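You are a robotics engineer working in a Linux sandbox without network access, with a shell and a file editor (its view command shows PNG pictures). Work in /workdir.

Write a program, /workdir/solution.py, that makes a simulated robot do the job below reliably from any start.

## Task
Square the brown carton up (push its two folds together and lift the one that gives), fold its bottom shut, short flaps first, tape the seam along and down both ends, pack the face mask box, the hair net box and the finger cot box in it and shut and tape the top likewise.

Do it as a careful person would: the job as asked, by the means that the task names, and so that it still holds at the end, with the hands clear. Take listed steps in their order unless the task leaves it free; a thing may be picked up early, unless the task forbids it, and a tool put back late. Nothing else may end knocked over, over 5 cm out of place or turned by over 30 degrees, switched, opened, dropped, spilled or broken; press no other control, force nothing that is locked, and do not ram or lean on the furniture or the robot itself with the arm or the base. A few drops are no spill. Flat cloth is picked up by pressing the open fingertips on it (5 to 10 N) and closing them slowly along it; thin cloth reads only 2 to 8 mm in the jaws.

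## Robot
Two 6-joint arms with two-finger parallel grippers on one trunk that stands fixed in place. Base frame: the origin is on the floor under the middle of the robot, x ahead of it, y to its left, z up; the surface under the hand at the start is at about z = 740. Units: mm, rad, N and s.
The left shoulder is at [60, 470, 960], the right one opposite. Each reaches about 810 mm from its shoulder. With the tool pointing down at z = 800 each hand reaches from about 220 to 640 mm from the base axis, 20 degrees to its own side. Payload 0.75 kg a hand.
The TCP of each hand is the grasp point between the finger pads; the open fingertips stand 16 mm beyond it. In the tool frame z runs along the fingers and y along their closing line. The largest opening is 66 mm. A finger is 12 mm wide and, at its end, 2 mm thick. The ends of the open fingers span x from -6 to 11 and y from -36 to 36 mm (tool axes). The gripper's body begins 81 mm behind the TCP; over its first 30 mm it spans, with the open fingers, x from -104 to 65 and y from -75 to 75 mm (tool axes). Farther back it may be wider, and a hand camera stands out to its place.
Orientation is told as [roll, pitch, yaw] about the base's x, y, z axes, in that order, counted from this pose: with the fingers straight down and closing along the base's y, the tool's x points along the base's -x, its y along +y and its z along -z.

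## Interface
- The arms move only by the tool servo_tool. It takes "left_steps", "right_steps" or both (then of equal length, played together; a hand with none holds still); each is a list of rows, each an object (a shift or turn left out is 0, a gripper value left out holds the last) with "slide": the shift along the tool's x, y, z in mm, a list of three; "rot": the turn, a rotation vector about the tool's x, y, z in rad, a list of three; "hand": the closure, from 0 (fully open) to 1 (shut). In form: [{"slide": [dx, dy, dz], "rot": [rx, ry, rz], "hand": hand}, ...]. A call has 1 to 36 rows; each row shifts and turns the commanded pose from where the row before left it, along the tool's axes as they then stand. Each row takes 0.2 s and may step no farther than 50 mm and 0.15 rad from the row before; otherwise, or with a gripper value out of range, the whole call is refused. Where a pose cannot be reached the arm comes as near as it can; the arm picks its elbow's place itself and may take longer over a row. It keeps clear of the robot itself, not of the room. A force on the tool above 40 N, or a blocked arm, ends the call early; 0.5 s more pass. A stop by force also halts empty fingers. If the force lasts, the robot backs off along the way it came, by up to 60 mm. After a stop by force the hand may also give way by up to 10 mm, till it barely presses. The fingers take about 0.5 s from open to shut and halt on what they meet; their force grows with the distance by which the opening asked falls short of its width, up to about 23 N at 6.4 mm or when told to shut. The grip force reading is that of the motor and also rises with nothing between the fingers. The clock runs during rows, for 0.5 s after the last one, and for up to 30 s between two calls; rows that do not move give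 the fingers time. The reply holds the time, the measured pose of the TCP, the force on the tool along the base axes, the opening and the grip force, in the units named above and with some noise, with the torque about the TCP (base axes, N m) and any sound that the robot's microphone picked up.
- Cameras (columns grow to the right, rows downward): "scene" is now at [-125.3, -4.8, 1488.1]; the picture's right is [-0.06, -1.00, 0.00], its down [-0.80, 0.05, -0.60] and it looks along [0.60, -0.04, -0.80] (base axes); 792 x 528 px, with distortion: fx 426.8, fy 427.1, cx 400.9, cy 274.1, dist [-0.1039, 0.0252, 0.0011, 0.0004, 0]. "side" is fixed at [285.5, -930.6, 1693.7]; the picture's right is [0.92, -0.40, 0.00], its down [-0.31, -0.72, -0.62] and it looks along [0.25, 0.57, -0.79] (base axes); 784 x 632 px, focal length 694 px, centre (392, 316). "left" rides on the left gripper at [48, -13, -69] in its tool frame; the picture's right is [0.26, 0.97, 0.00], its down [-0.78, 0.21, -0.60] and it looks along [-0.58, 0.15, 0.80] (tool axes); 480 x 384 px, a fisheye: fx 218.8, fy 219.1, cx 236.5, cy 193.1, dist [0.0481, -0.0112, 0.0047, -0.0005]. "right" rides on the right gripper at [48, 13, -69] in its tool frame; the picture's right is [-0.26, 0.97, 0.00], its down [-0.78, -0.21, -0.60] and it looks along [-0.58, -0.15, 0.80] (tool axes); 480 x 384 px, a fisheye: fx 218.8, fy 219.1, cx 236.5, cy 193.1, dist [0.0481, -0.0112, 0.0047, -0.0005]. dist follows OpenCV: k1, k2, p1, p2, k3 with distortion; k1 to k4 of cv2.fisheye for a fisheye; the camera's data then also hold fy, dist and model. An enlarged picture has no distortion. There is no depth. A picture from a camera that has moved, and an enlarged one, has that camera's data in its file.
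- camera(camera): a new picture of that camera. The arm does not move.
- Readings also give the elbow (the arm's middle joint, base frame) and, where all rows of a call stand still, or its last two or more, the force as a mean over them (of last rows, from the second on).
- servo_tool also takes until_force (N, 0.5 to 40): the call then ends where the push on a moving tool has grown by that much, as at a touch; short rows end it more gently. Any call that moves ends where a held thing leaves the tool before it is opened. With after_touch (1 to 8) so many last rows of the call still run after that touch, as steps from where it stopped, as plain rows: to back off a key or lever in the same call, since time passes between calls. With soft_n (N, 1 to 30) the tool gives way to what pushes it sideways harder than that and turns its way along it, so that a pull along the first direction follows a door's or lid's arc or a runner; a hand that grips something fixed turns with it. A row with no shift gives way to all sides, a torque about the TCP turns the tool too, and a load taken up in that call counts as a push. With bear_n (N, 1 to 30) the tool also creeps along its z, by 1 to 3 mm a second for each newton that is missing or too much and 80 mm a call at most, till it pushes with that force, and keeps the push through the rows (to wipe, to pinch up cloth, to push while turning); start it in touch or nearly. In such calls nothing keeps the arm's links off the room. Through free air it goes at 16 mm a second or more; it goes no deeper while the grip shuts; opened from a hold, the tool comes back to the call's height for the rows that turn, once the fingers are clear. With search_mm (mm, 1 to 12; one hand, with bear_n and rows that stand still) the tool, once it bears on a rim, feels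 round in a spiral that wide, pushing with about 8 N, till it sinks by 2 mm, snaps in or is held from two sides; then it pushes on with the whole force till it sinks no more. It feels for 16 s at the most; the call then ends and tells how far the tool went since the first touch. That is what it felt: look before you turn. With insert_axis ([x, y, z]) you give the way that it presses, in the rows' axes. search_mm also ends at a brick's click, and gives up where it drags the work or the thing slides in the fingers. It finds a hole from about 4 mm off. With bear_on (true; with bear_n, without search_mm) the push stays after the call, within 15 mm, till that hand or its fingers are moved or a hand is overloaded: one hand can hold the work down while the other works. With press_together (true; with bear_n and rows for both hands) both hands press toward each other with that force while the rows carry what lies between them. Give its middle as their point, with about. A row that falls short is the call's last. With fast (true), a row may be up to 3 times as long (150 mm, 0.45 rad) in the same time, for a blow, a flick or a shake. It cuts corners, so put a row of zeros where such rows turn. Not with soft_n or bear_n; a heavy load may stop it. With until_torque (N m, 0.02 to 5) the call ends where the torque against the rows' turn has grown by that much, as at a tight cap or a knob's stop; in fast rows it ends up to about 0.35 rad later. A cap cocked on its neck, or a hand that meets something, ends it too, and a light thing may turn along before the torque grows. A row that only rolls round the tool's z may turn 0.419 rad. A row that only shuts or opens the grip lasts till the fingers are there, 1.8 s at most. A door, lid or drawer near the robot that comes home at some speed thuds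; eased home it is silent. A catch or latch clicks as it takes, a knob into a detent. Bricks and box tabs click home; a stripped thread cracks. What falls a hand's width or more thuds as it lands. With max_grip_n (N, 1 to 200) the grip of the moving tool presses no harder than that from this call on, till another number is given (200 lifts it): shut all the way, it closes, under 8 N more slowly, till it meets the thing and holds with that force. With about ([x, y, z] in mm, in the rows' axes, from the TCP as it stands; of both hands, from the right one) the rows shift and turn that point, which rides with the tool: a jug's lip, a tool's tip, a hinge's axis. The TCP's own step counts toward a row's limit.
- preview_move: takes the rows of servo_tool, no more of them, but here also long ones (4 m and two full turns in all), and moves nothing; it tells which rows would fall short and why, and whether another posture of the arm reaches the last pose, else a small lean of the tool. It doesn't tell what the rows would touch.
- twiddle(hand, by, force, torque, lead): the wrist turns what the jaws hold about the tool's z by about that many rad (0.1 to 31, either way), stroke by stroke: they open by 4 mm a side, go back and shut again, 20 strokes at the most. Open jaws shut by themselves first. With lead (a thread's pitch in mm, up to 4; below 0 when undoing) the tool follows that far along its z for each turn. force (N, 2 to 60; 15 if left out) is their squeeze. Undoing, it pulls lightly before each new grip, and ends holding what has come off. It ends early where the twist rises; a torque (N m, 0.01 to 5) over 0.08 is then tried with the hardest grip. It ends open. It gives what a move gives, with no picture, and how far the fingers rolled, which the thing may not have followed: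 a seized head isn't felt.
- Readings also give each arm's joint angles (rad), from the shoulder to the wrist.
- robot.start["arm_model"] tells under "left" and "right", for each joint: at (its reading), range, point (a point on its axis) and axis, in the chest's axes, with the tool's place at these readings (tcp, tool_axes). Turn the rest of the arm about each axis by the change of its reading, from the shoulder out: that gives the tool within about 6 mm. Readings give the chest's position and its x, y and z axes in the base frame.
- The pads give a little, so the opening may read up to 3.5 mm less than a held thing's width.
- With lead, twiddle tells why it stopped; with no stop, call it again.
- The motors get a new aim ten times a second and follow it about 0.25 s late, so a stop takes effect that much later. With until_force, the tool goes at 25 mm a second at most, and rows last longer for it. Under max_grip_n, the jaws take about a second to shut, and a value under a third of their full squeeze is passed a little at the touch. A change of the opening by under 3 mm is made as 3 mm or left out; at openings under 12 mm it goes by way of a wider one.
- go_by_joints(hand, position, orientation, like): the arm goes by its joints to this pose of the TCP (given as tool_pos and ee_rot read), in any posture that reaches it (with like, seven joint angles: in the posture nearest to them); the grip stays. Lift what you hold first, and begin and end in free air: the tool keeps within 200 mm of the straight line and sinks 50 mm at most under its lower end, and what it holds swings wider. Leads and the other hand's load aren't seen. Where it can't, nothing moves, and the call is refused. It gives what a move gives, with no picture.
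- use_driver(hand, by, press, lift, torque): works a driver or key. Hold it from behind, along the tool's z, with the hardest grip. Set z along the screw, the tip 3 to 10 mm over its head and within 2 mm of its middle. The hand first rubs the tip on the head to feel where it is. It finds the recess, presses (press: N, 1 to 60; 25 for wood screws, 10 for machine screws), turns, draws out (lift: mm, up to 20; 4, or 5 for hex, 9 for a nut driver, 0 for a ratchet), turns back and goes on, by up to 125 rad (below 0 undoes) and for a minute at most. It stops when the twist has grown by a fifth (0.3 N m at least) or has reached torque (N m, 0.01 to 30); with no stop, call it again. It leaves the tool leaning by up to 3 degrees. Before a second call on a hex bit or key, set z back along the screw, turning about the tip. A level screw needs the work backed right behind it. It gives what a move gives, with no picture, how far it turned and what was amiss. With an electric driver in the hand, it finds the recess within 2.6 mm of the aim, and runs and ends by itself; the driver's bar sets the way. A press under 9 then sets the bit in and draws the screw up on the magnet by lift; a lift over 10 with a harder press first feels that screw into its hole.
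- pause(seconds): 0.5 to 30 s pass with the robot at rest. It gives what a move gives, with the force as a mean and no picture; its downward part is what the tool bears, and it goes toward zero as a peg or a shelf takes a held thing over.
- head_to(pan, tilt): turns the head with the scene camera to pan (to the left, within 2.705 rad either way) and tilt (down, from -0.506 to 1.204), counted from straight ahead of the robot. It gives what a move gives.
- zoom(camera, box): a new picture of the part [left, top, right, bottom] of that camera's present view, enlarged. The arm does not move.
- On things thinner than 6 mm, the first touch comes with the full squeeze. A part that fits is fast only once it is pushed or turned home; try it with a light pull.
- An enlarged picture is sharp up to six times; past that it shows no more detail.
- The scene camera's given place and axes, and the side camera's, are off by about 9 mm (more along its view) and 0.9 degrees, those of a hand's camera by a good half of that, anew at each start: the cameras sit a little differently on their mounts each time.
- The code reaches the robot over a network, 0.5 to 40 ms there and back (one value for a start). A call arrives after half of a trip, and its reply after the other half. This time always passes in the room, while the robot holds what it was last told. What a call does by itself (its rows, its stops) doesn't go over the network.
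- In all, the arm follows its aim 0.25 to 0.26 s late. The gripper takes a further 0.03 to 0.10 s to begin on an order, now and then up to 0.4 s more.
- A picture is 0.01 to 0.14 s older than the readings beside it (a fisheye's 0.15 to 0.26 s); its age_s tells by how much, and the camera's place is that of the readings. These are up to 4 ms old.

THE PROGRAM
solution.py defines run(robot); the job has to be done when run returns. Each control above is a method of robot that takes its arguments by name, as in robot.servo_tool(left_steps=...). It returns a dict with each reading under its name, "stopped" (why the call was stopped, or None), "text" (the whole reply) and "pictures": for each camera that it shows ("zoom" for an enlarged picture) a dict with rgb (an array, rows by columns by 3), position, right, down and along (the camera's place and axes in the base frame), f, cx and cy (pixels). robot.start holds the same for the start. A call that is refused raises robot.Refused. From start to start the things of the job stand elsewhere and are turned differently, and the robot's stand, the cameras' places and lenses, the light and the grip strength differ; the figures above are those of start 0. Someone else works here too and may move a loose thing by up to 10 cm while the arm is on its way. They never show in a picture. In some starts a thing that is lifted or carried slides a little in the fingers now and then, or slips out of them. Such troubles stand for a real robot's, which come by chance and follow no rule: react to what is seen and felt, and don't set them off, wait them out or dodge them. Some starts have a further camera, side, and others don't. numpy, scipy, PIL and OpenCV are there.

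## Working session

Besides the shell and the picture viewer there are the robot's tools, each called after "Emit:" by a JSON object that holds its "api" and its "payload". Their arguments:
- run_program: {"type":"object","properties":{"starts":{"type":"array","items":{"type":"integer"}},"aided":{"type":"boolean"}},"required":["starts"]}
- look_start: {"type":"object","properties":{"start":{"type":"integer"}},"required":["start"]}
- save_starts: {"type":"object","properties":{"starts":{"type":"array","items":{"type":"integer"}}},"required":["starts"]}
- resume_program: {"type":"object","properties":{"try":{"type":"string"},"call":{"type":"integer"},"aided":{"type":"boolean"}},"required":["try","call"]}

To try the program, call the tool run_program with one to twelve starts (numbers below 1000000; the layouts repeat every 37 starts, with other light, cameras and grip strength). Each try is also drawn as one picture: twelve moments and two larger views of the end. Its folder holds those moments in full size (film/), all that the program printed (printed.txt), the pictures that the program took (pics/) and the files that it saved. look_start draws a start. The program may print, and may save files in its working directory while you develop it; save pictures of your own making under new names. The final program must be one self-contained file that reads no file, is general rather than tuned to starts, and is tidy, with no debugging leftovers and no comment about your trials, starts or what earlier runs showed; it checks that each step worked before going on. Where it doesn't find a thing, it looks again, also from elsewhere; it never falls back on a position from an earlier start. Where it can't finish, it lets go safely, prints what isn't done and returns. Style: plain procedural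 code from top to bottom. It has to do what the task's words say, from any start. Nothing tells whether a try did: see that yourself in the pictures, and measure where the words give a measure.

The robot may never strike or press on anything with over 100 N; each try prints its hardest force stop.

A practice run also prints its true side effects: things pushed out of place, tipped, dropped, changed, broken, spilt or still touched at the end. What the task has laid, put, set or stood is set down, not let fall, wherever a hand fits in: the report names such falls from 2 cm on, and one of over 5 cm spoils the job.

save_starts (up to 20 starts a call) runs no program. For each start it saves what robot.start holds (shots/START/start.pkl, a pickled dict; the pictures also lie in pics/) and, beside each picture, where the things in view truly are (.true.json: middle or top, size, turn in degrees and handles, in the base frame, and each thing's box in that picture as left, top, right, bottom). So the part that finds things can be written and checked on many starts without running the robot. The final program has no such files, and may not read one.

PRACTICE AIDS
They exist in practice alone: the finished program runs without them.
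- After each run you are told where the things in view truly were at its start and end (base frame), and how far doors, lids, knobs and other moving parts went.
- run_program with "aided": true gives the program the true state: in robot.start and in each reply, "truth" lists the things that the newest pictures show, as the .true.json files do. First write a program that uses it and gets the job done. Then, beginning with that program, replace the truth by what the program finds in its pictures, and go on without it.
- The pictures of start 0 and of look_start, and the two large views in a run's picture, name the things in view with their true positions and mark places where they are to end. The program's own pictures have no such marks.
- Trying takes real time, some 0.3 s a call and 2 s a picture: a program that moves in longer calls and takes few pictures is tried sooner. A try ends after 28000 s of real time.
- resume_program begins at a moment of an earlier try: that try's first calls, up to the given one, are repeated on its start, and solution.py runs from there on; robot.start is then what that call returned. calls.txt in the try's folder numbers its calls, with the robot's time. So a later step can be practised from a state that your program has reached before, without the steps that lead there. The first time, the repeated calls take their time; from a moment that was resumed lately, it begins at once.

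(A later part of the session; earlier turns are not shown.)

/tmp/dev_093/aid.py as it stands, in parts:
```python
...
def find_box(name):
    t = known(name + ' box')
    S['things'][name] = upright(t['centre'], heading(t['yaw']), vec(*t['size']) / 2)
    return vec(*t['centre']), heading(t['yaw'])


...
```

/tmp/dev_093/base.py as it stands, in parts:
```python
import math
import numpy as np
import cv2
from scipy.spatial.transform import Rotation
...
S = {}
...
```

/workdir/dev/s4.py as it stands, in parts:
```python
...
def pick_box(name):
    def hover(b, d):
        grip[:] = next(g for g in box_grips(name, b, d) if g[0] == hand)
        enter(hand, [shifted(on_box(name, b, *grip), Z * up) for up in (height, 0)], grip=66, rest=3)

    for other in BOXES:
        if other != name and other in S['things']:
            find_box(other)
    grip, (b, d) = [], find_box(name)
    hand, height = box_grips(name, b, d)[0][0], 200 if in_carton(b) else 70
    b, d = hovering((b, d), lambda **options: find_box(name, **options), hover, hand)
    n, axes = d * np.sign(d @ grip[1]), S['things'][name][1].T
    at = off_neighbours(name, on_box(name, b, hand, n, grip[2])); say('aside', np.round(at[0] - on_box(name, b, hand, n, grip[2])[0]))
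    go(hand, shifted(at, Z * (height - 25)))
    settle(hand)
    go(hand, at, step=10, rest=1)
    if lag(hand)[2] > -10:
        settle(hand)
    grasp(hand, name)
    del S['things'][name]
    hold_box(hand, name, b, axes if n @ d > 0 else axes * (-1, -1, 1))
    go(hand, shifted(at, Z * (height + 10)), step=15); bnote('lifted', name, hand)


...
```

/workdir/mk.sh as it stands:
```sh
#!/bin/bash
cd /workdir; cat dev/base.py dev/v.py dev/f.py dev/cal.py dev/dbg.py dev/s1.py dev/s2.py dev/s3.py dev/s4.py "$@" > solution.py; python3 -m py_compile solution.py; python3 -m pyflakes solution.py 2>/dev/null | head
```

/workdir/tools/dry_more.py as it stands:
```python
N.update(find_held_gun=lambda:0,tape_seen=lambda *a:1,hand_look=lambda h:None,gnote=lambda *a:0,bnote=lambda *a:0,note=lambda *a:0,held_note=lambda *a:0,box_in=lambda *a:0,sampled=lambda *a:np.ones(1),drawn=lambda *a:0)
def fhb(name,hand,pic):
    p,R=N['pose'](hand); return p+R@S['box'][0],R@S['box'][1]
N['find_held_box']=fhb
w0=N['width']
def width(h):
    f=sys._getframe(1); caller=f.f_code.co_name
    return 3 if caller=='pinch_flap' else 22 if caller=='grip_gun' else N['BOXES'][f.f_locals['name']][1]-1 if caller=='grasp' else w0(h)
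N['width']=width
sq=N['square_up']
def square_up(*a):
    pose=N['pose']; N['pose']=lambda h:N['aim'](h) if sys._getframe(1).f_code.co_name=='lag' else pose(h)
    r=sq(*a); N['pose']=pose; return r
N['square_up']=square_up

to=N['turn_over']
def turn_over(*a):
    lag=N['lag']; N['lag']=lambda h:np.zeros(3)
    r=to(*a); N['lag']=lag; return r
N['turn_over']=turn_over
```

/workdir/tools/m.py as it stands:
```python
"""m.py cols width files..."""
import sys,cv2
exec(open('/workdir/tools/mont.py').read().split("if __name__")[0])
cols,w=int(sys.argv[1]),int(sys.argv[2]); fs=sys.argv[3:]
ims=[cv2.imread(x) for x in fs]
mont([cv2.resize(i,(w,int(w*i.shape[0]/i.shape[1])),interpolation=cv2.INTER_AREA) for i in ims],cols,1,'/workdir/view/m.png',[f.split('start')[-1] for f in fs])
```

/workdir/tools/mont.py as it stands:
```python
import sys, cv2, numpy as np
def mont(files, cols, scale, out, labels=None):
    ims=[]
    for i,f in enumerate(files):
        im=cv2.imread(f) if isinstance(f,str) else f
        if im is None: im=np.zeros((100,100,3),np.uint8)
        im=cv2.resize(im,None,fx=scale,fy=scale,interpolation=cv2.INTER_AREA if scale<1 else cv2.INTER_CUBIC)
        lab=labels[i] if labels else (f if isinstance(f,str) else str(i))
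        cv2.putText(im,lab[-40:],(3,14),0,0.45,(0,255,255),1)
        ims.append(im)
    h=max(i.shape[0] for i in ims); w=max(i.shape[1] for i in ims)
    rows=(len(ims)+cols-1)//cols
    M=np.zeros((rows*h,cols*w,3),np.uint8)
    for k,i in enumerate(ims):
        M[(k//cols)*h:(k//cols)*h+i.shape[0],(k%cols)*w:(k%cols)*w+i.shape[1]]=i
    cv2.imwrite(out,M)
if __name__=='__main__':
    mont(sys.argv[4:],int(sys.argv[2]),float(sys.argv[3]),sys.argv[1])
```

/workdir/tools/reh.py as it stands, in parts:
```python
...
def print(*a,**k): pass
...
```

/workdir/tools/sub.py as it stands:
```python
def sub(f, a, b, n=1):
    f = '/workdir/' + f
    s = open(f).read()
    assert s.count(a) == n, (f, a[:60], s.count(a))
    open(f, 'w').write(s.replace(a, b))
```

```bash
cd /workdir && python3 - <<'E'
exec(open('/workdir/tools/sub.py').read())
sub('dev/s4.py','''        if other != name and other in S['things']:
            find_box(other)
''','''        if other != name and other in S['things']:
            with suppress(Failed):
                find_box(other)
''')
sub('dev/base.py','''import math
''','''import math
from contextlib import suppress
''')
E
./mk.sh dev/t1.py && W=90 H=8 tools/all.sh 'FAILED,AGAIN' 5 8 10 26 34 0 17 | grep -v '^#[0-9]* dry ok'; cat mk.sh; cat tools/all.sh
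```

```text
#10 DRY call 55 l rail box|DRY call 56 l rail box|DRY call 57 l rail box|DRY call 59 l rail box|DRY call 66 l body st1 -16|DRY call 70 l body st1 -15|DRY call 73 l body st2 -15|DRY call 74 l body st2 -14|
#26 DRY call 24 left jump [0.95 0.89 1.38 1.13 0.23 0.22] [0.96 0.86 1.36 0.67 0.3  0.68]|dry ok 477 calls 855 s|
#34 DRY call 43 l rail box|dry ok 494 calls 886 s|
#!/bin/bash
cd /workdir; cat dev/base.py dev/v.py dev/f.py dev/cal.py dev/dbg.py dev/s1.py dev/s2.py dev/s3.py dev/s4.py "$@" > solution.py; python3 -m py_compile solution.py; python3 -m pyflakes solution.py 2>/dev/null | head
#!/bin/bash
# all.sh SHOW [layouts]: dry run on layouts
export SHOW=$1; shift
L=${@:-$(seq 0 36)}
printf '%s\n' $L | OMP_NUM_THREADS=1 xargs -P2 -I{} sh -c 'python3 /workdir/tools/dry.py {} > /tmp/dry_{}.txt 2>&1'
for n in $L; do echo "#$n $(awk '!s[substr($0,index($0," "))]++' /tmp/dry_$n.txt | cut -c1-${W:-110} | head -${H:-8} | tr '\n' '|')"; done
```

Emit:
{"api": "run_program", "payload": {"starts": [45,79,100,84,108,91], "aided": true}}

```text
start 45: the program ran to its end; ended at 1148 s after 727 calls; force stops 0; side effects: none; picture: runs/094_start45/film.png
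truly, at the start (base frame, mm): face mask box middle [572.0, 128.0, 765.0], turned -93.0 degrees; brown carton inside top [373.0, -103.0, 828.0], turned -96.0 degrees; hair net box middle [484.0, 133.0, 763.0], turned -93.0 degrees; finger cot box middle [398.0, 138.0, 761.0], turned -93.0 degrees; brown carton front bottom flap middle [324.0, -98.0, 742.0], turned to 0.0 degrees (shut 90.0, open 0.0); brown carton left bottom flap middle [331.0, -64.0, 749.0], turned to 0.0 degrees (shut 90.0, open 0.0); brown carton left wall middle [421.0, -72.0, 749.0], turned to 2.0 degrees (shut 90.0, open 0.0); brown carton back bottom flap middle [308.0, -267.0, 752.0], turned to 0.0 degrees (shut 90.0, open 0.0); brown carton back wall middle [401.0, -276.0, 752.0], turned to 178.0 degrees (shut 90.0, open 0.0); brown carton right bottom flap middle [308.0, -303.0, 745.0], turned to -0.0 degrees (shut 90.0, open 0.0); brown carton right wall middle [398.0, -312.0, 745.0], turned to 2.0 degrees (shut 90.0, open 0.0); brown carton left top flap middle [510.0, -81.0, 749.0], turned to 0.0 degrees (shut 90.0, open 0.0); brown carton front top flap middle [511.0, -116.0, 742.0], turned to 0.0 degrees (shut 90.0, open 0.0); order tray middle [484.0, 133.0, 745.0], turned -93.0 degrees; brown carton back top flap middle [495.0, -285.0, 752.0], turned to 0.0 degrees (shut 90.0, open 0.0); brown carton right top flap middle [487.0, -320.0, 745.0], turned to -0.0 degrees (shut 90.0, open 0.0)
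truly, at the end (base frame, mm): brown carton middle [458.0, -163.0, 792.0], turned -71.0 degrees; face mask box middle [363.0, -142.0, 768.0], turned -71.0 degrees; brown carton inside top [376.0, -191.0, 748.0], turned -71.0 degrees; hair net box middle [363.0, -140.0, 808.0], turned -72.0 degrees; finger cot box middle [397.0, -250.0, 764.0], turned 108.0 degrees; red tape gun middle [428.0, -493.0, 769.0], turned -1.0 degrees; brown carton right top flap middle [402.0, -269.0, 839.0], turned to 89.9 degrees (shut 90.0, open 0.0); brown carton right wall middle [417.0, -309.0, 792.0], turned to 87.7 degrees (shut 90.0, open 0.0); brown carton back top flap middle [337.0, -212.0, 843.0], turned to 90.2 degrees (shut 90.0, open 0.0); brown carton back wall middle [296.0, -226.0, 792.0], turned to 92.3 degrees (shut 90.0, open 0.0); brown carton right bottom flap middle [402.0, -269.0, 745.0], turned to 89.7 degrees (shut 90.0, open 0.0)
truly, parts that move: brown carton front bottom flap turns from 90 (shut) to 0 (open) degrees: 0 at the start, -1.3 to 90.3 on the way, 90 at the end; brown carton left bottom flap turns from 90 (shut) to 0 (open) degrees: 0 at the start, 0 to 100 on the way, 89.7 at the end; brown carton left wall turns from 90 (shut) to 0 (open) degrees: 2 at the start, 2 to 115.7 on the way, 87.7 at the end; brown carton back bottom flap turns from 90 (shut) to 0 (open) degrees: 0 at the start, -1.2 to 90.3 on the way, 90 at the end; brown carton back wall turns from 90 (shut) to 0 (open) degrees: 178 at the start, 64.3 to 178 on the way, 92.3 at the end; brown carton right bottom flap turns from 90 (shut) to 0 (open) degrees: -0 at the start, -0 to 112.2 on the way, 89.7 at the end; brown carton right wall turns from 90 (shut) to 0 (open) degrees: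 2 at the start, 2 to 115.7 on the way, 87.7 at the end; brown carton left top flap turns from 90 (shut) to 0 (open) degrees: 0 at the start, 0 to 97 on the way, 89.9 at the end
The carton is packed and taped shut.

start 79: the program ran to its end; ended at 1403 s after 860 calls; force stops 0; side effects: none; picture: runs/094_start79/film.png
truly, at the start (base frame, mm): face mask box middle [392.0, 54.0, 765.0], turned 93.0 degrees; brown carton inside top [469.0, -238.0, 828.0], turned -108.0 degrees; hair net box middle [480.0, 58.0, 763.0], turned 93.0 degrees; finger cot box middle [566.0, 62.0, 761.0], turned 93.0 degrees; order tray middle [480.0, 58.0, 745.0], turned 93.0 degrees; brown carton back bottom flap middle [369.0, -384.0, 752.0], turned to 0.0 degrees (shut 90.0, open 0.0); brown carton back wall middle [459.0, -413.0, 752.0], turned to 178.0 degrees (shut 90.0, open 0.0); brown carton right bottom flap middle [362.0, -419.0, 745.0], turned to -0.0 degrees (shut 90.0, open 0.0); brown carton left bottom flap middle [436.0, -191.0, 749.0], turned to 0.0 degrees (shut 90.0, open 0.0); brown carton front bottom flap middle [422.0, -223.0, 742.0], turned to 0.0 degrees (shut 90.0, open 0.0); brown carton back top flap middle [548.0, -442.0, 752.0], turned to 0.0 degrees (shut 90.0, open 0.0); brown carton left wall middle [522.0, -218.0, 749.0], turned to 2.0 degrees (shut 90.0, open 0.0); brown carton front top flap middle [600.0, -281.0, 742.0], turned to 0.0 degrees (shut 90.0, open 0.0); brown carton left top flap middle [607.0, -246.0, 749.0], turned to 0.0 degrees (shut 90.0, open 0.0); red tape gun middle [449.0, -687.0, 769.0], turned -1.0 degrees
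truly, at the end (base frame, mm): brown carton middle [465.0, -176.0, 792.0], turned -71.0 degrees; face mask box middle [369.0, -156.0, 768.0], turned 109.0 degrees; brown carton inside top [383.0, -205.0, 748.0], turned -71.0 degrees; hair net box middle [370.0, -156.0, 808.0], turned 110.0 degrees; finger cot box middle [407.0, -265.0, 764.0], turned -71.0 degrees; red tape gun middle [432.0, -696.0, 769.0], turned -2.0 degrees; brown carton right top flap middle [409.0, -283.0, 839.0], turned to 89.9 degrees (shut 90.0, open 0.0); brown carton right wall middle [424.0, -323.0, 792.0], turned to 87.7 degrees (shut 90.0, open 0.0); brown carton back top flap middle [344.0, -225.0, 843.0], turned to 90.1 degrees (shut 90.0, open 0.0); brown carton back wall middle [303.0, -240.0, 792.0], turned to 92.3 degrees (shut 90.0, open 0.0); brown carton front top flap middle [424.0, -190.0, 843.0], turned to 90.2 degrees (shut 90.0, open 0.0)
truly, parts that move: brown carton back bottom flap turns from 90 (shut) to 0 (open) degrees: 0 at the start, -2.4 to 90.3 on the way, 90 at the end; brown carton back wall turns from 90 (shut) to 0 (open) degrees: 178 at the start, 64.7 to 178 on the way, 92.3 at the end; brown carton right bottom flap turns from 90 (shut) to 0 (open) degrees: -0 at the start, -0 to 115.5 on the way, 89.7 at the end; brown carton left bottom flap turns from 90 (shut) to 0 (open) degrees: 0 at the start, 0 to 96.7 on the way, 89.7 at the end; brown carton front bottom flap turns from 90 (shut) to 0 (open) degrees: 0 at the start, -1.5 to 90.3 on the way, 90 at the end; brown carton back top flap turns from 90 (shut) to 0 (open) degrees: 0 at the start, -1.5 to 90.3 on the way, 90.1 at the end; brown carton left wall turns from 90 (shut) to 0 (open) degrees: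 2 at the start, 2 to 115.3 on the way, 87.7 at the end; brown carton front top flap turns from 90 (shut) to 0 (open) degrees: 0 at the start, -2.9 to 90.3 on the way, 90.2 at the end
Once more, because the tape does not lie along the seam and down both ends
The carton is packed and taped shut.

start 100: the program ran to its end; ended at 1160 s after 728 calls; force stops 0; side effects: none; picture: runs/094_start100/film.png
truly, at the start (base frame, mm): brown carton middle [410.0, -136.0, 742.0], turned -72.0 degrees; face mask box middle [426.0, 102.0, 765.0], turned 94.0 degrees; brown carton inside top [367.0, -150.0, 828.0], turned -72.0 degrees; hair net box middle [513.0, 108.0, 763.0], turned 94.0 degrees; finger cot box middle [599.0, 115.0, 761.0], turned 94.0 degrees; brown carton left bottom flap middle [313.0, -130.0, 749.0], turned to 0.0 degrees (shut 90.0, open 0.0); brown carton front bottom flap middle [320.0, -165.0, 742.0], turned to 0.0 degrees (shut 90.0, open 0.0); brown carton left wall middle [399.0, -103.0, 749.0], turned to 2.0 degrees (shut 90.0, open 0.0); brown carton back bottom flap middle [371.0, -327.0, 752.0], turned to 0.0 degrees (shut 90.0, open 0.0); order tray middle [513.0, 108.0, 745.0], turned 94.0 degrees; brown carton left top flap middle [485.0, -76.0, 749.0], turned to 0.0 degrees (shut 90.0, open 0.0); brown carton back wall middle [461.0, -298.0, 752.0], turned to 178.0 degrees (shut 90.0, open 0.0); brown carton front top flap middle [499.0, -108.0, 742.0], turned to 0.0 degrees (shut 90.0, open 0.0); brown carton right wall middle [471.0, -332.0, 745.0], turned to 2.0 degrees (shut 90.0, open 0.0); brown carton back top flap middle [550.0, -270.0, 752.0], turned to 0.0 degrees (shut 90.0, open 0.0); brown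 carton right top flap middle [557.0, -305.0, 745.0], turned to -0.0 degrees (shut 90.0, open 0.0)
truly, at the end (base frame, mm): brown carton middle [458.0, -165.0, 792.0], turned -70.0 degrees; face mask box middle [362.0, -147.0, 768.0], turned 110.0 degrees; brown carton inside top [377.0, -195.0, 748.0], turned -70.0 degrees; hair net box middle [361.0, -147.0, 808.0], turned 110.0 degrees; finger cot box middle [400.0, -255.0, 764.0], turned -70.0 degrees; red tape gun middle [387.0, -494.0, 769.0], turned -11.0 degrees; brown carton right top flap middle [404.0, -273.0, 839.0], turned to 89.9 degrees (shut 90.0, open 0.0); brown carton right wall middle [420.0, -313.0, 792.0], turned to 87.7 degrees (shut 90.0, open 0.0); brown carton back top flap middle [338.0, -216.0, 843.0], turned to 90.2 degrees (shut 90.0, open 0.0); brown carton back wall middle [298.0, -231.0, 792.0], turned to 92.3 degrees (shut 90.0, open 0.0)
truly, parts that move: brown carton left bottom flap turns from 90 (shut) to 0 (open) degrees: 0 at the start, 0 to 97.2 on the way, 89.7 at the end; brown carton front bottom flap turns from 90 (shut) to 0 (open) degrees: 0 at the start, -1.4 to 90.3 on the way, 90 at the end; brown carton left wall turns from 90 (shut) to 0 (open) degrees: 2 at the start, 2 to 115.4 on the way, 87.7 at the end; brown carton back bottom flap turns from 90 (shut) to 0 (open) degrees: 0 at the start, -1.4 to 90.3 on the way, 90 at the end; brown carton left top flap turns from 90 (shut) to 0 (open) degrees: 0 at the start, 0 to 91.9 on the way, 89.9 at the end; brown carton back wall turns from 90 (shut) to 0 (open) degrees: 178 at the start, 64.6 to 178 on the way, 92.3 at the end; brown carton front top flap turns from 90 (shut) to 0 (open) degrees: 0 at the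 start, -1 to 90.3 on the way, 90.2 at the end; brown carton right wall turns from 90 (shut) to 0 (open) degrees: 2 at the start, 2 to 115.4 on the way, 87.7 at the end
The carton is packed and taped shut.

start 84: the program ran to its end; ended at 1261 s after 794 calls; force stops 0; side effects: none; picture: runs/094_start84/film.png
truly, at the start (base frame, mm): brown carton middle [424.0, -278.0, 742.0], turned -39.0 degrees; face mask box middle [378.0, 15.0, 765.0], turned 95.0 degrees; brown carton inside top [396.0, -313.0, 828.0], turned -39.0 degrees; hair net box middle [465.0, 22.0, 763.0], turned 95.0 degrees; finger cot box middle [551.0, 29.0, 761.0], turned 95.0 degrees; brown carton left bottom flap middle [340.0, -326.0, 749.0], turned to 0.0 degrees (shut 90.0, open 0.0); brown carton front bottom flap middle [364.0, -351.0, 742.0], turned to 0.0 degrees (shut 90.0, open 0.0); brown carton left wall middle [397.0, -256.0, 749.0], turned to 2.0 degrees (shut 90.0, open 0.0); brown carton back bottom flap middle [496.0, -459.0, 752.0], turned to 0.0 degrees (shut 90.0, open 0.0); brown carton right bottom flap middle [525.0, -478.0, 745.0], turned to -0.0 degrees (shut 90.0, open 0.0); brown carton back wall middle [555.0, -386.0, 752.0], turned to 178.0 degrees (shut 90.0, open 0.0); brown carton left top flap middle [454.0, -187.0, 749.0], turned to 0.0 degrees (shut 90.0, open 0.0); order tray middle [465.0, 22.0, 745.0], turned 95.0 degrees; brown carton front top flap middle [483.0, -206.0, 742.0], turned to 0.0 degrees (shut 90.0, open 0.0); red tape gun middle [448.0, -650.0, 769.0], turned 9.0 degrees; brown carton back top flap middle [615.0, -314.0, 752.0], turned to 0.0 degrees (shut 90.0, open 0.0)
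truly, at the end (base frame, mm): brown carton middle [458.0, -192.0, 792.0], turned -69.0 degrees; brown carton inside top [377.0, -222.0, 748.0], turned -69.0 degrees; hair net box middle [361.0, -177.0, 808.0], turned 110.0 degrees; finger cot box middle [399.0, -283.0, 764.0], turned -69.0 degrees; red tape gun middle [435.0, -652.0, 769.0], turned 8.0 degrees; brown carton right top flap middle [405.0, -300.0, 839.0], turned to 90.0 degrees (shut 90.0, open 0.0); brown carton right wall middle [422.0, -339.0, 792.0], turned to 87.7 degrees (shut 90.0, open 0.0); brown carton back top flap middle [339.0, -244.0, 843.0], turned to 90.2 degrees (shut 90.0, open 0.0); brown carton back wall middle [298.0, -259.0, 792.0], turned to 92.3 degrees (shut 90.0, open 0.0); brown carton right bottom flap middle [405.0, -300.0, 745.0], turned to 89.7 degrees (shut 90.0, open 0.0); brown carton front top flap middle [418.0, -207.0, 843.0], turned to 90.2 degrees (shut 90.0, open 0.0)
truly, parts that move: brown carton left bottom flap turns from 90 (shut) to 0 (open) degrees: 0 at the start, 0 to 96.9 on the way, 89.7 at the end; brown carton front bottom flap turns from 90 (shut) to 0 (open) degrees: 0 at the start, -1.4 to 90.3 on the way, 90 at the end; brown carton left wall turns from 90 (shut) to 0 (open) degrees: 2 at the start, 2 to 117.9 on the way, 87.7 at the end; brown carton back bottom flap turns from 90 (shut) to 0 (open) degrees: 0 at the start, -1.2 to 90.3 on the way, 90 at the end; brown carton right bottom flap turns from 90 (shut) to 0 (open) degrees: -0 at the start, -0 to 112.6 on the way, 89.7 at the end; brown carton back wall turns from 90 (shut) to 0 (open) degrees: 178 at the start, 62.1 to 178 on the way, 92.3 at the end; brown carton left top flap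 turns from 90 (shut) to 0 (open) degrees: 0 at the start, 0 to 94.6 on the way, 89.9 at the end; brown carton front top flap turns from 90 (shut) to 0 (open) degrees: 0 at the start, -0.7 to 90.3 on the way, 90.2 at the end
Once more, because a move was stopped: stopped in row 5 (right hand): the held thing left the tool; the commanded pose is now the measured one
The carton is packed and taped shut.

start 108: the program ran to its end; ended at 1218 s after 741 calls; force stops 0; side effects: none; picture: runs/094_start108/film.png
truly, at the start (base frame, mm): brown carton middle [376.0, -173.0, 742.0], turned -91.0 degrees; face mask box middle [592.0, 65.0, 765.0], turned -86.0 degrees; brown carton inside top [331.0, -172.0, 828.0], turned -91.0 degrees; hair net box middle [504.0, 59.0, 763.0], turned -86.0 degrees; finger cot box middle [419.0, 54.0, 761.0], turned -86.0 degrees; brown carton back top flap middle [465.0, -346.0, 752.0], turned to 0.0 degrees (shut 90.0, open 0.0); brown carton right top flap middle [460.0, -381.0, 745.0], turned to -0.0 degrees (shut 90.0, open 0.0); brown carton back wall middle [371.0, -343.0, 752.0], turned to 178.0 degrees (shut 90.0, open 0.0); brown carton right wall middle [371.0, -378.0, 745.0], turned to 2.0 degrees (shut 90.0, open 0.0); brown carton back bottom flap middle [278.0, -341.0, 752.0], turned to 0.0 degrees (shut 90.0, open 0.0); brown carton right bottom flap middle [281.0, -376.0, 745.0], turned to -0.0 degrees (shut 90.0, open 0.0); order tray middle [504.0, 59.0, 745.0], turned -86.0 degrees; brown carton front top flap middle [470.0, -176.0, 742.0], turned to 0.0 degrees (shut 90.0, open 0.0); red tape gun middle [393.0, -577.0, 769.0], turned -23.0 degrees; brown carton left top flap middle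 [467.0, -140.0, 749.0], turned to 0.0 degrees (shut 90.0, open 0.0); brown carton left wall middle [377.0, -138.0, 749.0], turned to 2.0 degrees (shut 90.0, open 0.0)
truly, at the end (base frame, mm): brown carton middle [455.0, -180.0, 792.0], turned -70.0 degrees; face mask box middle [358.0, -162.0, 768.0], turned -70.0 degrees; brown carton inside top [374.0, -209.0, 748.0], turned -70.0 degrees; hair net box middle [358.0, -161.0, 808.0], turned -69.0 degrees; finger cot box middle [396.0, -271.0, 764.0], turned 111.0 degrees; red tape gun middle [380.0, -568.0, 769.0], turned -24.0 degrees; brown carton right top flap middle [400.0, -287.0, 839.0], turned to 89.9 degrees (shut 90.0, open 0.0); brown carton right wall middle [416.0, -327.0, 792.0], turned to 87.7 degrees (shut 90.0, open 0.0); brown carton back top flap middle [335.0, -230.0, 843.0], turned to 90.2 degrees (shut 90.0, open 0.0); brown carton back wall middle [294.0, -245.0, 792.0], turned to 92.3 degrees (shut 90.0, open 0.0); brown carton right bottom flap middle [400.0, -287.0, 745.0], turned to 89.7 degrees (shut 90.0, open 0.0); brown carton front top flap middle [415.0, -195.0, 843.0], turned to 90.2 degrees (shut 90.0, open 0.0)
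truly, parts that move: brown carton back top flap turns from 90 (shut) to 0 (open) degrees: 0 at the start, -0.6 to 90.3 on the way, 90.2 at the end; brown carton right top flap turns from 90 (shut) to 0 (open) degrees: -0 at the start, -0 to 110.8 on the way, 89.9 at the end; brown carton back wall turns from 90 (shut) to 0 (open) degrees: 178 at the start, 64.2 to 178 on the way, 92.3 at the end; brown carton right wall turns from 90 (shut) to 0 (open) degrees: 2 at the start, 2 to 115.8 on the way, 87.7 at the end; brown carton back bottom flap turns from 90 (shut) to 0 (open) degrees: 0 at the start, -1.7 to 90.3 on the way, 90 at the end; brown carton right bottom flap turns from 90 (shut) to 0 (open) degrees: -0 at the start, -0 to 111 on the way, 89.7 at the end; brown carton front top flap turns from 90 (shut) to 0 (open) degrees: 0 at the start, -1.1 to 90.3 on the way, 90.2 at the end; brown carton left top flap turns from 90 (shut) to 0 (open) degrees: 0 at the start, 0 to 96.9 on the way, 89.9 at the end
The carton is packed and taped shut.

start 91: the program ran to its end; ended at 1365 s after 843 calls; force stops 0; side effects: none; picture: runs/094_start91/film.png
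truly, at the start (base frame, mm): brown carton middle [389.0, -265.0, 742.0], turned -75.0 degrees; face mask box middle [463.0, -45.0, 765.0], turned -177.0 degrees; brown carton inside top [346.0, -277.0, 828.0], turned -75.0 degrees; hair net box middle [458.0, 43.0, 763.0], turned -177.0 degrees; finger cot box middle [453.0, 129.0, 761.0], turned -177.0 degrees; order tray middle [458.0, 43.0, 745.0], turned -177.0 degrees; brown carton left wall middle [379.0, -231.0, 749.0], turned to 2.0 degrees (shut 90.0, open 0.0); brown carton left top flap middle [466.0, -207.0, 749.0], turned to 0.0 degrees (shut 90.0, open 0.0); brown carton back wall middle [434.0, -429.0, 752.0], turned to 178.0 degrees (shut 90.0, open 0.0); brown carton left bottom flap middle [293.0, -255.0, 749.0], turned to 0.0 degrees (shut 90.0, open 0.0); brown carton back bottom flap middle [343.0, -454.0, 752.0], turned to 0.0 degrees (shut 90.0, open 0.0); brown carton front bottom flap middle [298.0, -290.0, 742.0], turned to 0.0 degrees (shut 90.0, open 0.0); brown carton back top flap middle [524.0, -404.0, 752.0], turned to 0.0 degrees (shut 90.0, open 0.0); brown carton front top flap middle [479.0, -240.0, 742.0], turned to 0.0 degrees (shut 90.0, open 0.0); red tape gun middle [418.0, -667.0, 769.0], turned 20.0 degrees
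truly, at the end (base frame, mm): brown carton middle [426.0, -202.0, 792.0], turned -73.0 degrees; face mask box middle [332.0, -178.0, 768.0], turned 106.0 degrees; brown carton inside top [343.0, -227.0, 748.0], turned -73.0 degrees; hair net box middle [331.0, -179.0, 808.0], turned 107.0 degrees; finger cot box middle [364.0, -290.0, 764.0], turned -72.0 degrees; red tape gun middle [410.0, -667.0, 769.0], turned 22.0 degrees; brown carton right top flap middle [366.0, -306.0, 839.0], turned to 89.9 degrees (shut 90.0, open 0.0); brown carton right wall middle [379.0, -347.0, 792.0], turned to 87.7 degrees (shut 90.0, open 0.0); brown carton back top flap middle [303.0, -246.0, 843.0], turned to 90.1 degrees (shut 90.0, open 0.0); brown carton back wall middle [262.0, -259.0, 792.0], turned to 92.3 degrees (shut 90.0, open 0.0); brown carton front top flap middle [385.0, -215.0, 843.0], turned to 90.2 degrees (shut 90.0, open 0.0)
truly, parts that move: brown carton left wall turns from 90 (shut) to 0 (open) degrees: 2 at the start, 2 to 116.2 on the way, 87.7 at the end; brown carton left top flap turns from 90 (shut) to 0 (open) degrees: 0 at the start, 0 to 92.6 on the way, 89.9 at the end; brown carton back wall turns from 90 (shut) to 0 (open) degrees: 178 at the start, 63.8 to 178 on the way, 92.3 at the end; brown carton left bottom flap turns from 90 (shut) to 0 (open) degrees: 0 at the start, 0 to 99.2 on the way, 89.7 at the end; brown carton back bottom flap turns from 90 (shut) to 0 (open) degrees: 0 at the start, -1.3 to 90.3 on the way, 90 at the end; brown carton front bottom flap turns from 90 (shut) to 0 (open) degrees: 0 at the start, -1.6 to 90.3 on the way, 90 at the end; brown carton back top flap turns from 90 (shut) to 0 (open) degrees: 0 at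 the start, -0.8 to 90.3 on the way, 90.1 at the end; brown carton front top flap turns from 90 (shut) to 0 (open) degrees: 0 at the start, -1.4 to 90.3 on the way, 90.2 at the end
Once more, because the tape does not lie along the seam and down both ends
The carton is packed and taped shut.
```

```bash
cd /workdir; python3 tools/moved.py 094 | tr ';' '\n' | grep -E 'start|box|tray' | cut -c1-100; grep -h aside runs/094_*/notes.txt | sort | uniq -c; for s in 79 91; do echo == $s; grep -E 'TAPE|AGAIN|MARK (4|5|10|11)' runs/094_start$s/notes.txt | cut -c1-200; done
```

```text
094_start100 brown carton r@98(s0) [-118   19    0] d999 1
094_start108 brown carton b@235(s3) [-10  13   0] d280
/094_start79 brown carton b@233(s3) [-4 13 -1] d274
/094_start84 face mask box@90(s0) [-1  6  0] d134
 face mask box@182(s1) [  1 -28  33] d153
 face mask box@185(s1) [ -1  56 -29] d166 3
/094_start91 face mask box@90(s0) [25  5  0] d147
 hair net box@90(s0) [16  4  0] d196
 finger cot box@90(s0) [8 3 0] d265
 order tray@102(s0) [17  4  0] d271
     18 aside [0. 0. 0.]
== 79
289 MARK 4
389 TAPE 139 99 94 76 72 76 88 111 135 165 197 225 246 265 283 308 337 min 69
393 TAPE 521 522 519 518 516 505 496 491 480 475 471 465 454 443 434 430 430 424 418 421 422 min 418
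395 TAPE 506 504 503 500 498 494 489 485 483 482 483 483 484 486 488 493 495 498 500 500 504 min 482
395 MARK 5
643 MARK 10
743 TAPE 87 82 77 75 84 95 107 124 138 157 180 188 201 213 237 259 278 min 73
747 TAPE 11 11 10 10 17 16 14 14 11 7 7 6 7 8 24 57 90 128 164 194 211 min 6
749 TAPE 539 538 538 536 536 533 532 533 530 529 528 529 531 530 530 532 530 526 520 516 517 min 516
749 AGAIN the tape does not lie along the seam and down both ends
848 TAPE 79 80 74 75 86 96 113 122 136 155 174 182 198 200 223 246 266 min 72
852 TAPE 246 249 245 243 237 234 229 224 222 221 222 221 222 223 224 223 228 234 236 237 237 min 221
854 TAPE 533 534 535 537 540 537 535 534 534 533 531 529 528 528 528 527 525 521 517 518 517 min 517
854 MARK 11
== 91
286 MARK 4
388 TAPE 162 128 121 103 89 81 76 84 101 112 134 159 186 213 232 257 294 min 76
392 TAPE 522 525 520 518 507 494 492 483 466 455 442 435 437 428 421 411 402 388 377 364 363 min 363
394 TAPE 569 567 569 568 572 572 562 569 573 574 571 569 567 569 553 553 556 549 553 551 555 min 549
394 MARK 5
627 MARK 10
733 TAPE 114 116 99 75 60 56 70 89 100 113 121 132 159 174 179 205 227 min 56
737 TAPE 8 10 2 19 57 94 130 166 205 237 255 259 260 262 264 261 263 259 261 265 266 min 2
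739 TAPE 570 570 572 570 568 566 563 559 555 561 559 554 555 553 553 559 545 540 536 531 528 min 528
739 AGAIN the tape does not lie along the seam and down both ends
827 TAPE 108 105 94 72 59 58 69 87 100 110 123 131 153 168 176 195 213 min 57
831 TAPE 267 265 264 261 258 255 254 252 252 250 252 252 248 249 252 256 261 273 279 290 288 min 248
835 TAPE 576 577 576 581 581 581 576 577 577 574 569 572 568 558 548 548 549 546 541 540 540 min 540
835 MARK 11
```

```bash
cd /workdir && ls runs/094_start79/pics | tail -12 | tr '\n' ' '; ls runs/094_start91/pics | tail -22 | tr '\n' ' '; grep -E '^(6[89][0-9]|70[0-9]|71[0-9]) ' runs/094_start79/notes.txt | cut -c1-170; echo; grep -E 'PLAN square|arc' runs/094_start84/notes.txt | tail -7 | cut -c1-200; grep -n "def gnote" -A16 dev/dbg.py
```

```text
900_zoom.json 900_zoom.png 905_zoom.json 905_zoom.png 906_zoom.json 906_zoom.png 907_zoom.json 907_zoom.png 911_left.json 911_left.png 913_right.json 913_right.png 815_zoom.json 815_zoom.png 817_zoom.json 817_zoom.png 855_zoom.json 855_zoom.png 867_zoom.json 867_zoom.png 877_zoom.json 877_zoom.png 878_zoom.json 878_zoom.png 883_zoom.json 883_zoom.png 884_zoom.json 884_zoom.png 885_zoom.json 885_zoom.png 889_left.json 889_left.png 893_right.json 893_right.png 680 85 4 > 77 6 15 th-45 psi3 c 6 -2
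683 GUN [-135 -26 -5 -45 0 0] bad0.30 true th-45 psi-0 sp[-128 -22 -3] rollerr[7 6 -1]
690 brace c[384 -208 792] yaw-66 sh88 B90/90/90/90 T90/-/90/90 | l p[415 -91 859] e[1 1 -1] r0.3 F[2 -2 20] w24
693 -150 -33 > -152 -1 -38 th-46 psi1 c 6 -2
694 -124 -33 > -139 -1 -52 th-46 psi7 c 6 -2
696 -124 3 > -139 -5 -11 th-47 psi9 c 6 -2
700 -104 37 > -110 -6 30 th-47 psi1 c 6 -2
701 -104 11 > -109 -1 15 th-48 psi0 c 6 -2
704 118 11 > 104 3 14 th-47 psi3 c 6 -2
713 backing c[384 -208 792] yaw-66 sh88 B90/90/90/90 T90/-/90/90 | l p[330 -76 825] e[1 2 1] r0.3 F[-3 6 3] w64
714 GUN [-150 -24 -4 -46 -2 0] bad0.18 true th-45 psi-2 sp[-139 -24 1] rollerr[11 1 0]
717 159 -6 > 163 4 -8 th-45 psi-2 c 6 -2
718 133 -6 > 138 1 -26 th-45 psi-6 c 5 -2

161 PLAN square [390 -315 -80 65] cost0.34 [1. 1. 0.3 0.7 1. 0.3 1. 1. ]
163 PLAN square [390 -315 -80 65] cost0.34 [1. 1. 0.3 0.7 1. 0.3 1. 1. ]
179 arc 20 2 c[387 -309 771] yaw-81 sh18 B0/-0/0/0 T-0/-0/0/0 | l p[358 -103 758] e[-1 -3 2] r0.7 F[-2 12 -1] w0 | r p[414 -475 820] e[-4 -1 -5] r1.0 F[1 -10 -2] w66
180 arc 35 5 c[385 -299 790] yaw-81 sh33 B0/-0/0/0 T-0/-0/0/0 | l p[357 -102 757] e[-2 -2 1] r0.6 F[0 4 0] w0 | r p[412 -455 860] e[-3 -2 -5] r0.8 F[1 -7 -2] w66
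181 arc 60 16 c[390 -305 815] yaw-82 sh51 B0/-0/0/0 T-0/-0/0/0 | l p[366 -126 756] e[3 5 0] r0.9 F[-4 11 2] w0 | r p[411 -441 910] e[-1 -7 -4] r0.5 F[-1 -4 -2] w66
182 arc 75 6 c[393 -320 834] yaw-82 sh77 B0/-0/0/0 T-0/-0/0/0 | l p[372 -164 773] e[4 -6 19] r2.1 F[4 -6 7] w0 | r p[410 -431 928] e[0 -7 -3] r0.7 F[0 -3 -1] w66
183 arc 93 -0 c[386 -296 841] yaw-80 sh99 B0/-0/0/0 T-0/-0/0/0 | l p[365 -168 775] e[-4 -11 22] r2.6 F[3 -10 10] w0 | r p[405 -376 937] e[3 -5 0] r0.6 F[2 -2 -1] w66
196:def gnote(c, e, st):
197-    try:
198-        (p, R), (o, M) = pose('right'), true_gun()
199-        B = np.array([e, np.cross(Z, e), Z])
200-        cc = true_carton()[0]
201-        say(S['n'], *np.round(st).astype(int), '>', *(B @ (p + R @ (o + M @ ROLLER) - cc - Z * 52.75)).round().astype(int), gun_state((o, M)).split(' sp')[0], 'c', *(B @ (cc - c)).round().astype(int)[:2])
202-    except Exception:
203-        pass
204-
205-
206-def gun_note(pic, grip, bad, placed):
207-    out = ''
208-    try:
209-        (o, M), (o2, M2) = true_gun(), gun_in_hand(grip)
210-        out = 'true %s rollerr%s' % (gun_state((o, M)), (M.T @ (o2 + M2 @ ROLLER - o - M @ ROLLER)).round().astype(int))
211-    except Exception:
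212-        pass
```

```bash
cd /workdir && cat > tools/walls.py <<'E'
import glob,re,sys
for run in sorted(sum((glob.glob('/workdir/runs/'+g+'*') for g in sys.argv[1:]),[])):
    out=[];cur=[];k=0
    for l in open(run+'/notes.txt'):
        w=l.split()
        if len(w)>6 and w[3]=='>':
            if w[1:3] in (['-124','-33'],['133','-6']) or (w[1]=='-124' and w[2] not in('-33',)) or (w[1]=='133'): cur.append(('L' if w[1]=='-124' else 'R')+w[6])
        if len(w)>1 and w[1]=='TAPE':
            cur.append('[%s]'%w[-1]); k+=1
            if k%3==0: out.append(' '.join(cur)); cur=[]
    print(run[-6:],' | '.join(out))
E
python3 tools/walls.py 087 092 093 094
```

```text
tart13 L-41 L0 R-19 R-57 [12] [39] [56] | L-41 L4 R-16 R-58 [10] [24] [59]
tart14 L-44 L1 R-27 R-64 [11] [49] [55] | L-41 L3 R-24 R-60 [7] [26] [57]
tart15 L-47 L-4 R-16 R-54 [11] [41] [56] | L-35 L6 L-32 L6 L-31 L6 L-31 L7 R9 R6 R-16 R-61 [9] [11] [67]
tart16 L-49 L-7 R-30 R-63 [12] [41] [57] | L-48 L-7 R-30 R-63 [8] [26] [58]
start2 L-44 L0 R-18 R-55 [14] [51] [52] | L-39 L7 R-18 R-58 [8] [30] [80]
tart37 L-39 L3 R-20 R-64 [14] [38] [50] | L-41 L3 R-13 R-53 [11] [26] [64]
tart38 L-43 L2 R-31 R-67 [18] [49] [51] | L-42 L4 R-28 R-63 [19] [33] [60]
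start4 L-46 L-2 R-31 R-67 [13] [61] [68] | L-44 L-4 R-26 R-63 [11] [41] [61]
tart48 L-45 L-2 R-16 R-52 [11] [33] [54] | L-47 L-1 R-14 R-51 [9] [25] [55]
start6 L-43 L0 R-27 R-63 [11] [39] [54] | L-41 L2 R-27 R-60 [11] [24] [57]
start7 L-46 L-1 R-26 R-69 [15] [46] [53] | L-46 L-2 R-17 R-58 [16] [33] [51]
start9 L-50 L-10 R-17 R-57 [11] [23] [58] | L-43 L6 R-15 R-52 [10] [19] [55]
tart55 L-46 L-4 R-15 R-63 [74] [415] [486] | L-48 L-3 R-19 R-56 [65] [276] [595]
tart59 L-44 L-1 R-21 R-57 [162] [305] [460]
tart60 L-44 L-1 R-22 R-57 [82] [397] [549] | L-43 L4 R-18 R-58 [74] [231] [561]
tart61 L-43 L2 R-22 R-64 [80] [330] [521] | L-41 L-1 R-23 R-61 [92] [201] [564]
tart62 L-46 L-1 R-20 R-55 [110] [344] [474] | L-42 L8 R-15 R-53 [173] [273] [488]
tart64 L-44 L-2 R-28 R-64 [121] [290] [455] | L-43 L-1 R-26 R-60 [134] [223] [473]
tart65 L-44 L2 R-18 R-54 [77] [369] [499] | L-46 L6 R-20 R-55 [61] [260] [594]
tart66 L-40 L3 R-20 R-55 [194] [352] [448] | L-43 L6 R-11 R-49 [224] [368] [444]
tart67 L-44 L0 R-29 R-61 [81] [376] [478] | L-42 L1 R-28 R-61 [90] [285] [536]
tart69 L-41 L2 R-21 R-62 [169] [409] [418] | L-41 L3 R-28 R-62 [216] [249] [444]
tart70 L-46 L-2 R-18 R-58 [79] [463] [571]
tart71 L-43 L0 R-31 R-65 [62] [393] [453] | L-40 L4 R-29 R-63 [62] [235] [469]
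tart40 L-43 L0 R-15 R-52 [285] [388] [429] | L-44 L3 R-12 R-53 [287] [271] [433]
tart42 L-42 L0 R-15 R-52 [75] [384] [492] | L-39 L8 R-13 R-51 [63] [274] [503]
tart45 L-43 L-1 R-15 R-54 [75] [418] [469] | L-40 L6 R-21 R-61 [68] [251] [520]
tart47 L-46 L-5 R-21 R-57 [67] [431] [534] | L-44 L-3 R-16 R-53 [67] [236] [518]
tart49 L-42 L1 R-24 R-70 [68] [494] [553] | L-41 L6 R-18 R-49 [69] [368] [541]
tart54 L-43 L-1 R-15 R-53 [72] [417] [591] | L-42 L2 R-13 R-52 [64] [248] [538]
tart56 L-47 L-7 R-18 R-54 [83] [398] [536] | L-50 L-9 R-16 R-53 [79] [270] [524]
tart58 L-44 L0 R-23 R-64 [74] [343] [491] | L-43 L5 R-20 R-61 [64] [214] [438]
tart63 L-43 L1 R-21 R-60 [115] [211] [480] | L-41 L8 R-18 R-60 [122] [199] [484]
tart68 L-38 L5 R-13 R-53 [74] [367] [439] | L-39 L8 R-11 R-52 [118] [304] [439]
tart72 L-51 L-9 R-28 R-62 [196] [369] [480] | L-44 L-1 R-26 R-63 [196] [249] [535]
tart73 L-47 L-5 R-18 R-57 [114] [350] [402] | L-43 L2 R-21 R-62 [166] [247] [424]
art100 L-42 L0 R-17 R-53 [80] [323] [457] | L-41 L6 R-13 R-47 [101] [236] [477]
art108 L-42 L1 R-21 R-57 [84] [274] [472] | L-41 L7 R-18 R-59 [97] [197] [492]
tart45 L-43 L2 R-21 R-62 [73] [379] [465] | L-42 L7 R-22 R-61 [69] [239] [512]
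tart79 L-41 L0 R-28 R-63 [69] [418] [482] | L-52 L-11 R-26 R-61 [73] [6] [516] | L-39 L0 R-27 R-60 [72] [221] [517]
tart84 L-47 L-6 R-27 R-64 [66] [328] [545] | L-43 L-5 R-27 R-60 [68] [227] [528]
tart91 L-43 L-4 R-28 R-69 [76] [363] [549] | L-42 L-5 R-28 R-63 [56] [2] [528] | L-45 L-5 L-51 L-8 R-29 R-62 [57] [248] [540]
```

```bash
cd /workdir && ls runs/094_start79/pics/*left.png runs/094_start91/pics/*left.png | tr '\n' ' ' | sed 's#runs/094_start##g;s#/pics/#:#g' | rev | cut -c1-700 | rev; grep -E '^(6[6-9][0-9]|70[0-9]) ' runs/094_start91/notes.txt | cut -c1-150
```

```text
662 hard c[341 -230 792] yaw-69 sh88 B90/-/90/90 T90/-/90/90 | r p[449 -669 1019] e[0 1 -5] r0.8 F[2 -1 -5] w22
663 GUN [-134 -29 -5 -48 0 -1] bad0.30 true th-49 psi1 sp[-132 -28 6] rollerr[1 -3 12]
666 GUN [-129 -26 -3 -49 0 -1] bad0.21 true th-49 psi0 sp[-131 -27 6] rollerr[-2 -3 10]
667 -40 30 > -36 1 29 th-49 psi-0 c -2 -11
668 -40 4 > -48 5 16 th-49 psi2 c -2 -11
670 85 4 > 72 5 17 th-48 psi4 c -2 -11
673 GUN [-132 -24 -2 -48 0 -1] bad0.27 true th-48 psi0 sp[-130 -27 7] rollerr[1 -3 9]
680 brace c[341 -230 792] yaw-69 sh88 B90/-/90/90 T90/-/90/90 | l p[386 -119 859] e[-2 0 -1] r0.3 F[-2 0 20] w24
683 -150 -33 > -152 0 -29 th-48 psi-1 c -2 -12
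684 -124 -33 > -140 0 -42 th-48 psi7 c -2 -12
686 -124 3 > -140 -5 -5 th-49 psi9 c -2 -12
690 -104 37 > -110 -9 37 th-50 psi1 c -2 -12
691 -104 11 > -111 -8 15 th-51 psi0 c -2 -12
694 118 11 > 113 2 14 th-50 psi1 c -2 -12
703 backing c[342 -232 792] yaw-69 sh88 B90/-/90/90 T90/-/90/90 | l p[301 -101 826] e[-1 0 2] r0.4 F[-4 6 4] w64
704 GUN [-141 -26 -4 -50 0 -1] bad0.24 true th-49 psi-0 sp[-136 -23 7] rollerr[5 1 8]
707 159 -6 > 163 6 -8 th-49 psi-0 c 0 -11
708 133 -6 > 138 2 -28 th-49 psi-6 c -2 -10bash: rev: command not found
bash: rev: command not found
```

```bash
cd /workdir && for s in 79 91; do ls runs/094_start$s/pics/ | grep -E 'left.png' | tail -3 | tr '\n' ' '; done; ls runs/094_start79 | grep -E 'ov_7[45]|ov_85' | tr '\n' ' '; A=$(ls runs/094_start79/pics/*left.png | tail -2); B=$(ls runs/094_start91/pics/*left.png | tail -2); python3 tools/m.py 4 400 $A $B
```

```text
575_left.png 804_left.png 911_left.png 564_left.png 792_left.png 889_left.png ov_742_carton.jpg ov_743_tape.jpg ov_747_tape.jpg ov_749_tape.jpg ov_753_carton.jpg ov_755_tape.jpg ov_757_tape.jpg ov_852_tape.jpg ov_854_tape.jpg 
```

View /workdir/view/m.png

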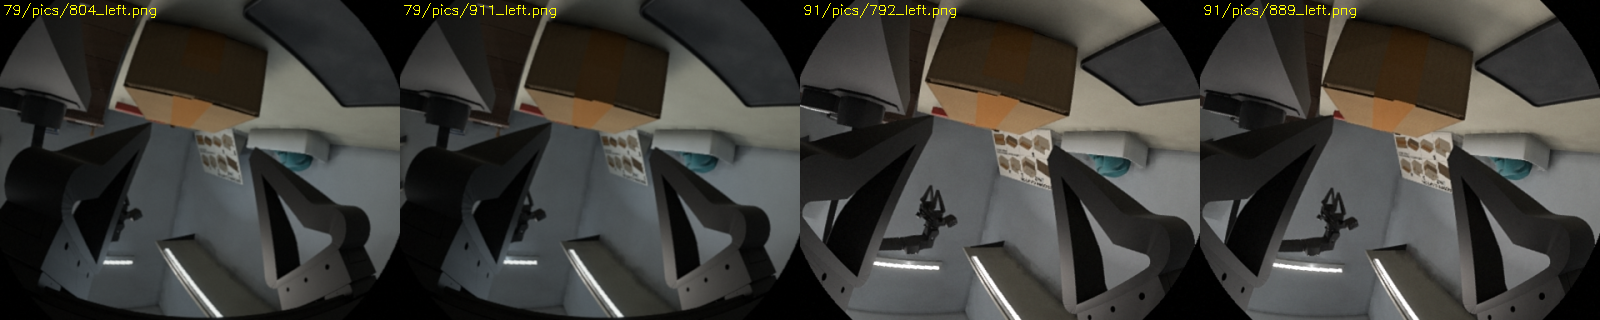

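```bash
cd /workdir && grep -n "rail" -B8 -A6 tools/dry.py | head -60; for n in 5 8 10 26 34; do SHOW=PLAN python3 tools/dry.py $n 2>&1 | grep 'PLAN square' | tail -1; done
```

```text
26-    def reply(s,**k): s.n+=1; return dict(s.r,stopped=None,truth=s.truth,heard=', '.join(['rip']*9),**k)
27-    def warn(s,m):
28-        if (s.n,m[:12]) not in s.warned: s.warned.add((s.n,m[:12])); print('DRY call',N['S'].get('n',0)+1,m,file=sys.stderr)
29-    def clash(s,h,q):
30-        S=N['S']; q=q+S['bias'][h]+N['sag'](h,q); p,R=N['tool_at'](h,q); w=s.r[h+'_grip_width']/2
31-        g=N['gap_to'](N['balls'](h,q,held=False)[:-3],[N['FIXED']['stand']])-24
32-        if g<-14: s.warn('%s body st%s %.0f'%(h[0],S.get('stage'),g))
33-        parts={'finger':[(x,y*(w+t),z) for x,t,z in ((-3,2,16),(8,2,16),(-15,25,-35),(20,25,-35),(-26,10,-55),(30,10,-55)) for y in(-1,1)],
34:          'rail':[(x,y,z) for x in(-20,20) for y in(-75,0,75) for z in(-81,-106)],'bracket':[(x,y,z) for x in(-70,-112) for y in(-21,21) for z in(-100,-140)],
35-          'cam':[(65,y,z) for y in(-28,28) for z in(-75,-97)],'wrist':[(x,y,-200) for x in(-35,35) for y in(-35,35)]}
36-        for n,P in parts.items():
37-            P=p+np.array(P,float)@R.T
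38-            if P[:,2].min()<(725 if n=='finger' else 742): s.warn('%s %s table %.0f'%(h[0],n,P[:,2].min()))
39-            for t in s.truth:
40-                if t['name'].endswith(' box') and t['centre'][2]<770:
27 PLAN square [350 -270 -96 85] cost0.14 [1. 0.5 0.3 0.5 0.6 0.9 0.8 1. ]
6 PLAN square [409 -191 -96 85] cost0.06 [1. 1. 0.5 0.6 0.7 1. 1. 0.8]
41 PLAN square [390 -300 -80 85] cost0.19 [1. 1. 0. 1. 1. 0.3 1. 0.9]
6 PLAN square [435 -217 -72 65] cost0.06 [1. 0.3 0.5 0.2 0.3 0.6 1. 0.6]
27 PLAN square [350 -270 -96 65] cost0.11 [1. 0.5 0.2 0.5 0.6 1. 1. 1. ]
```

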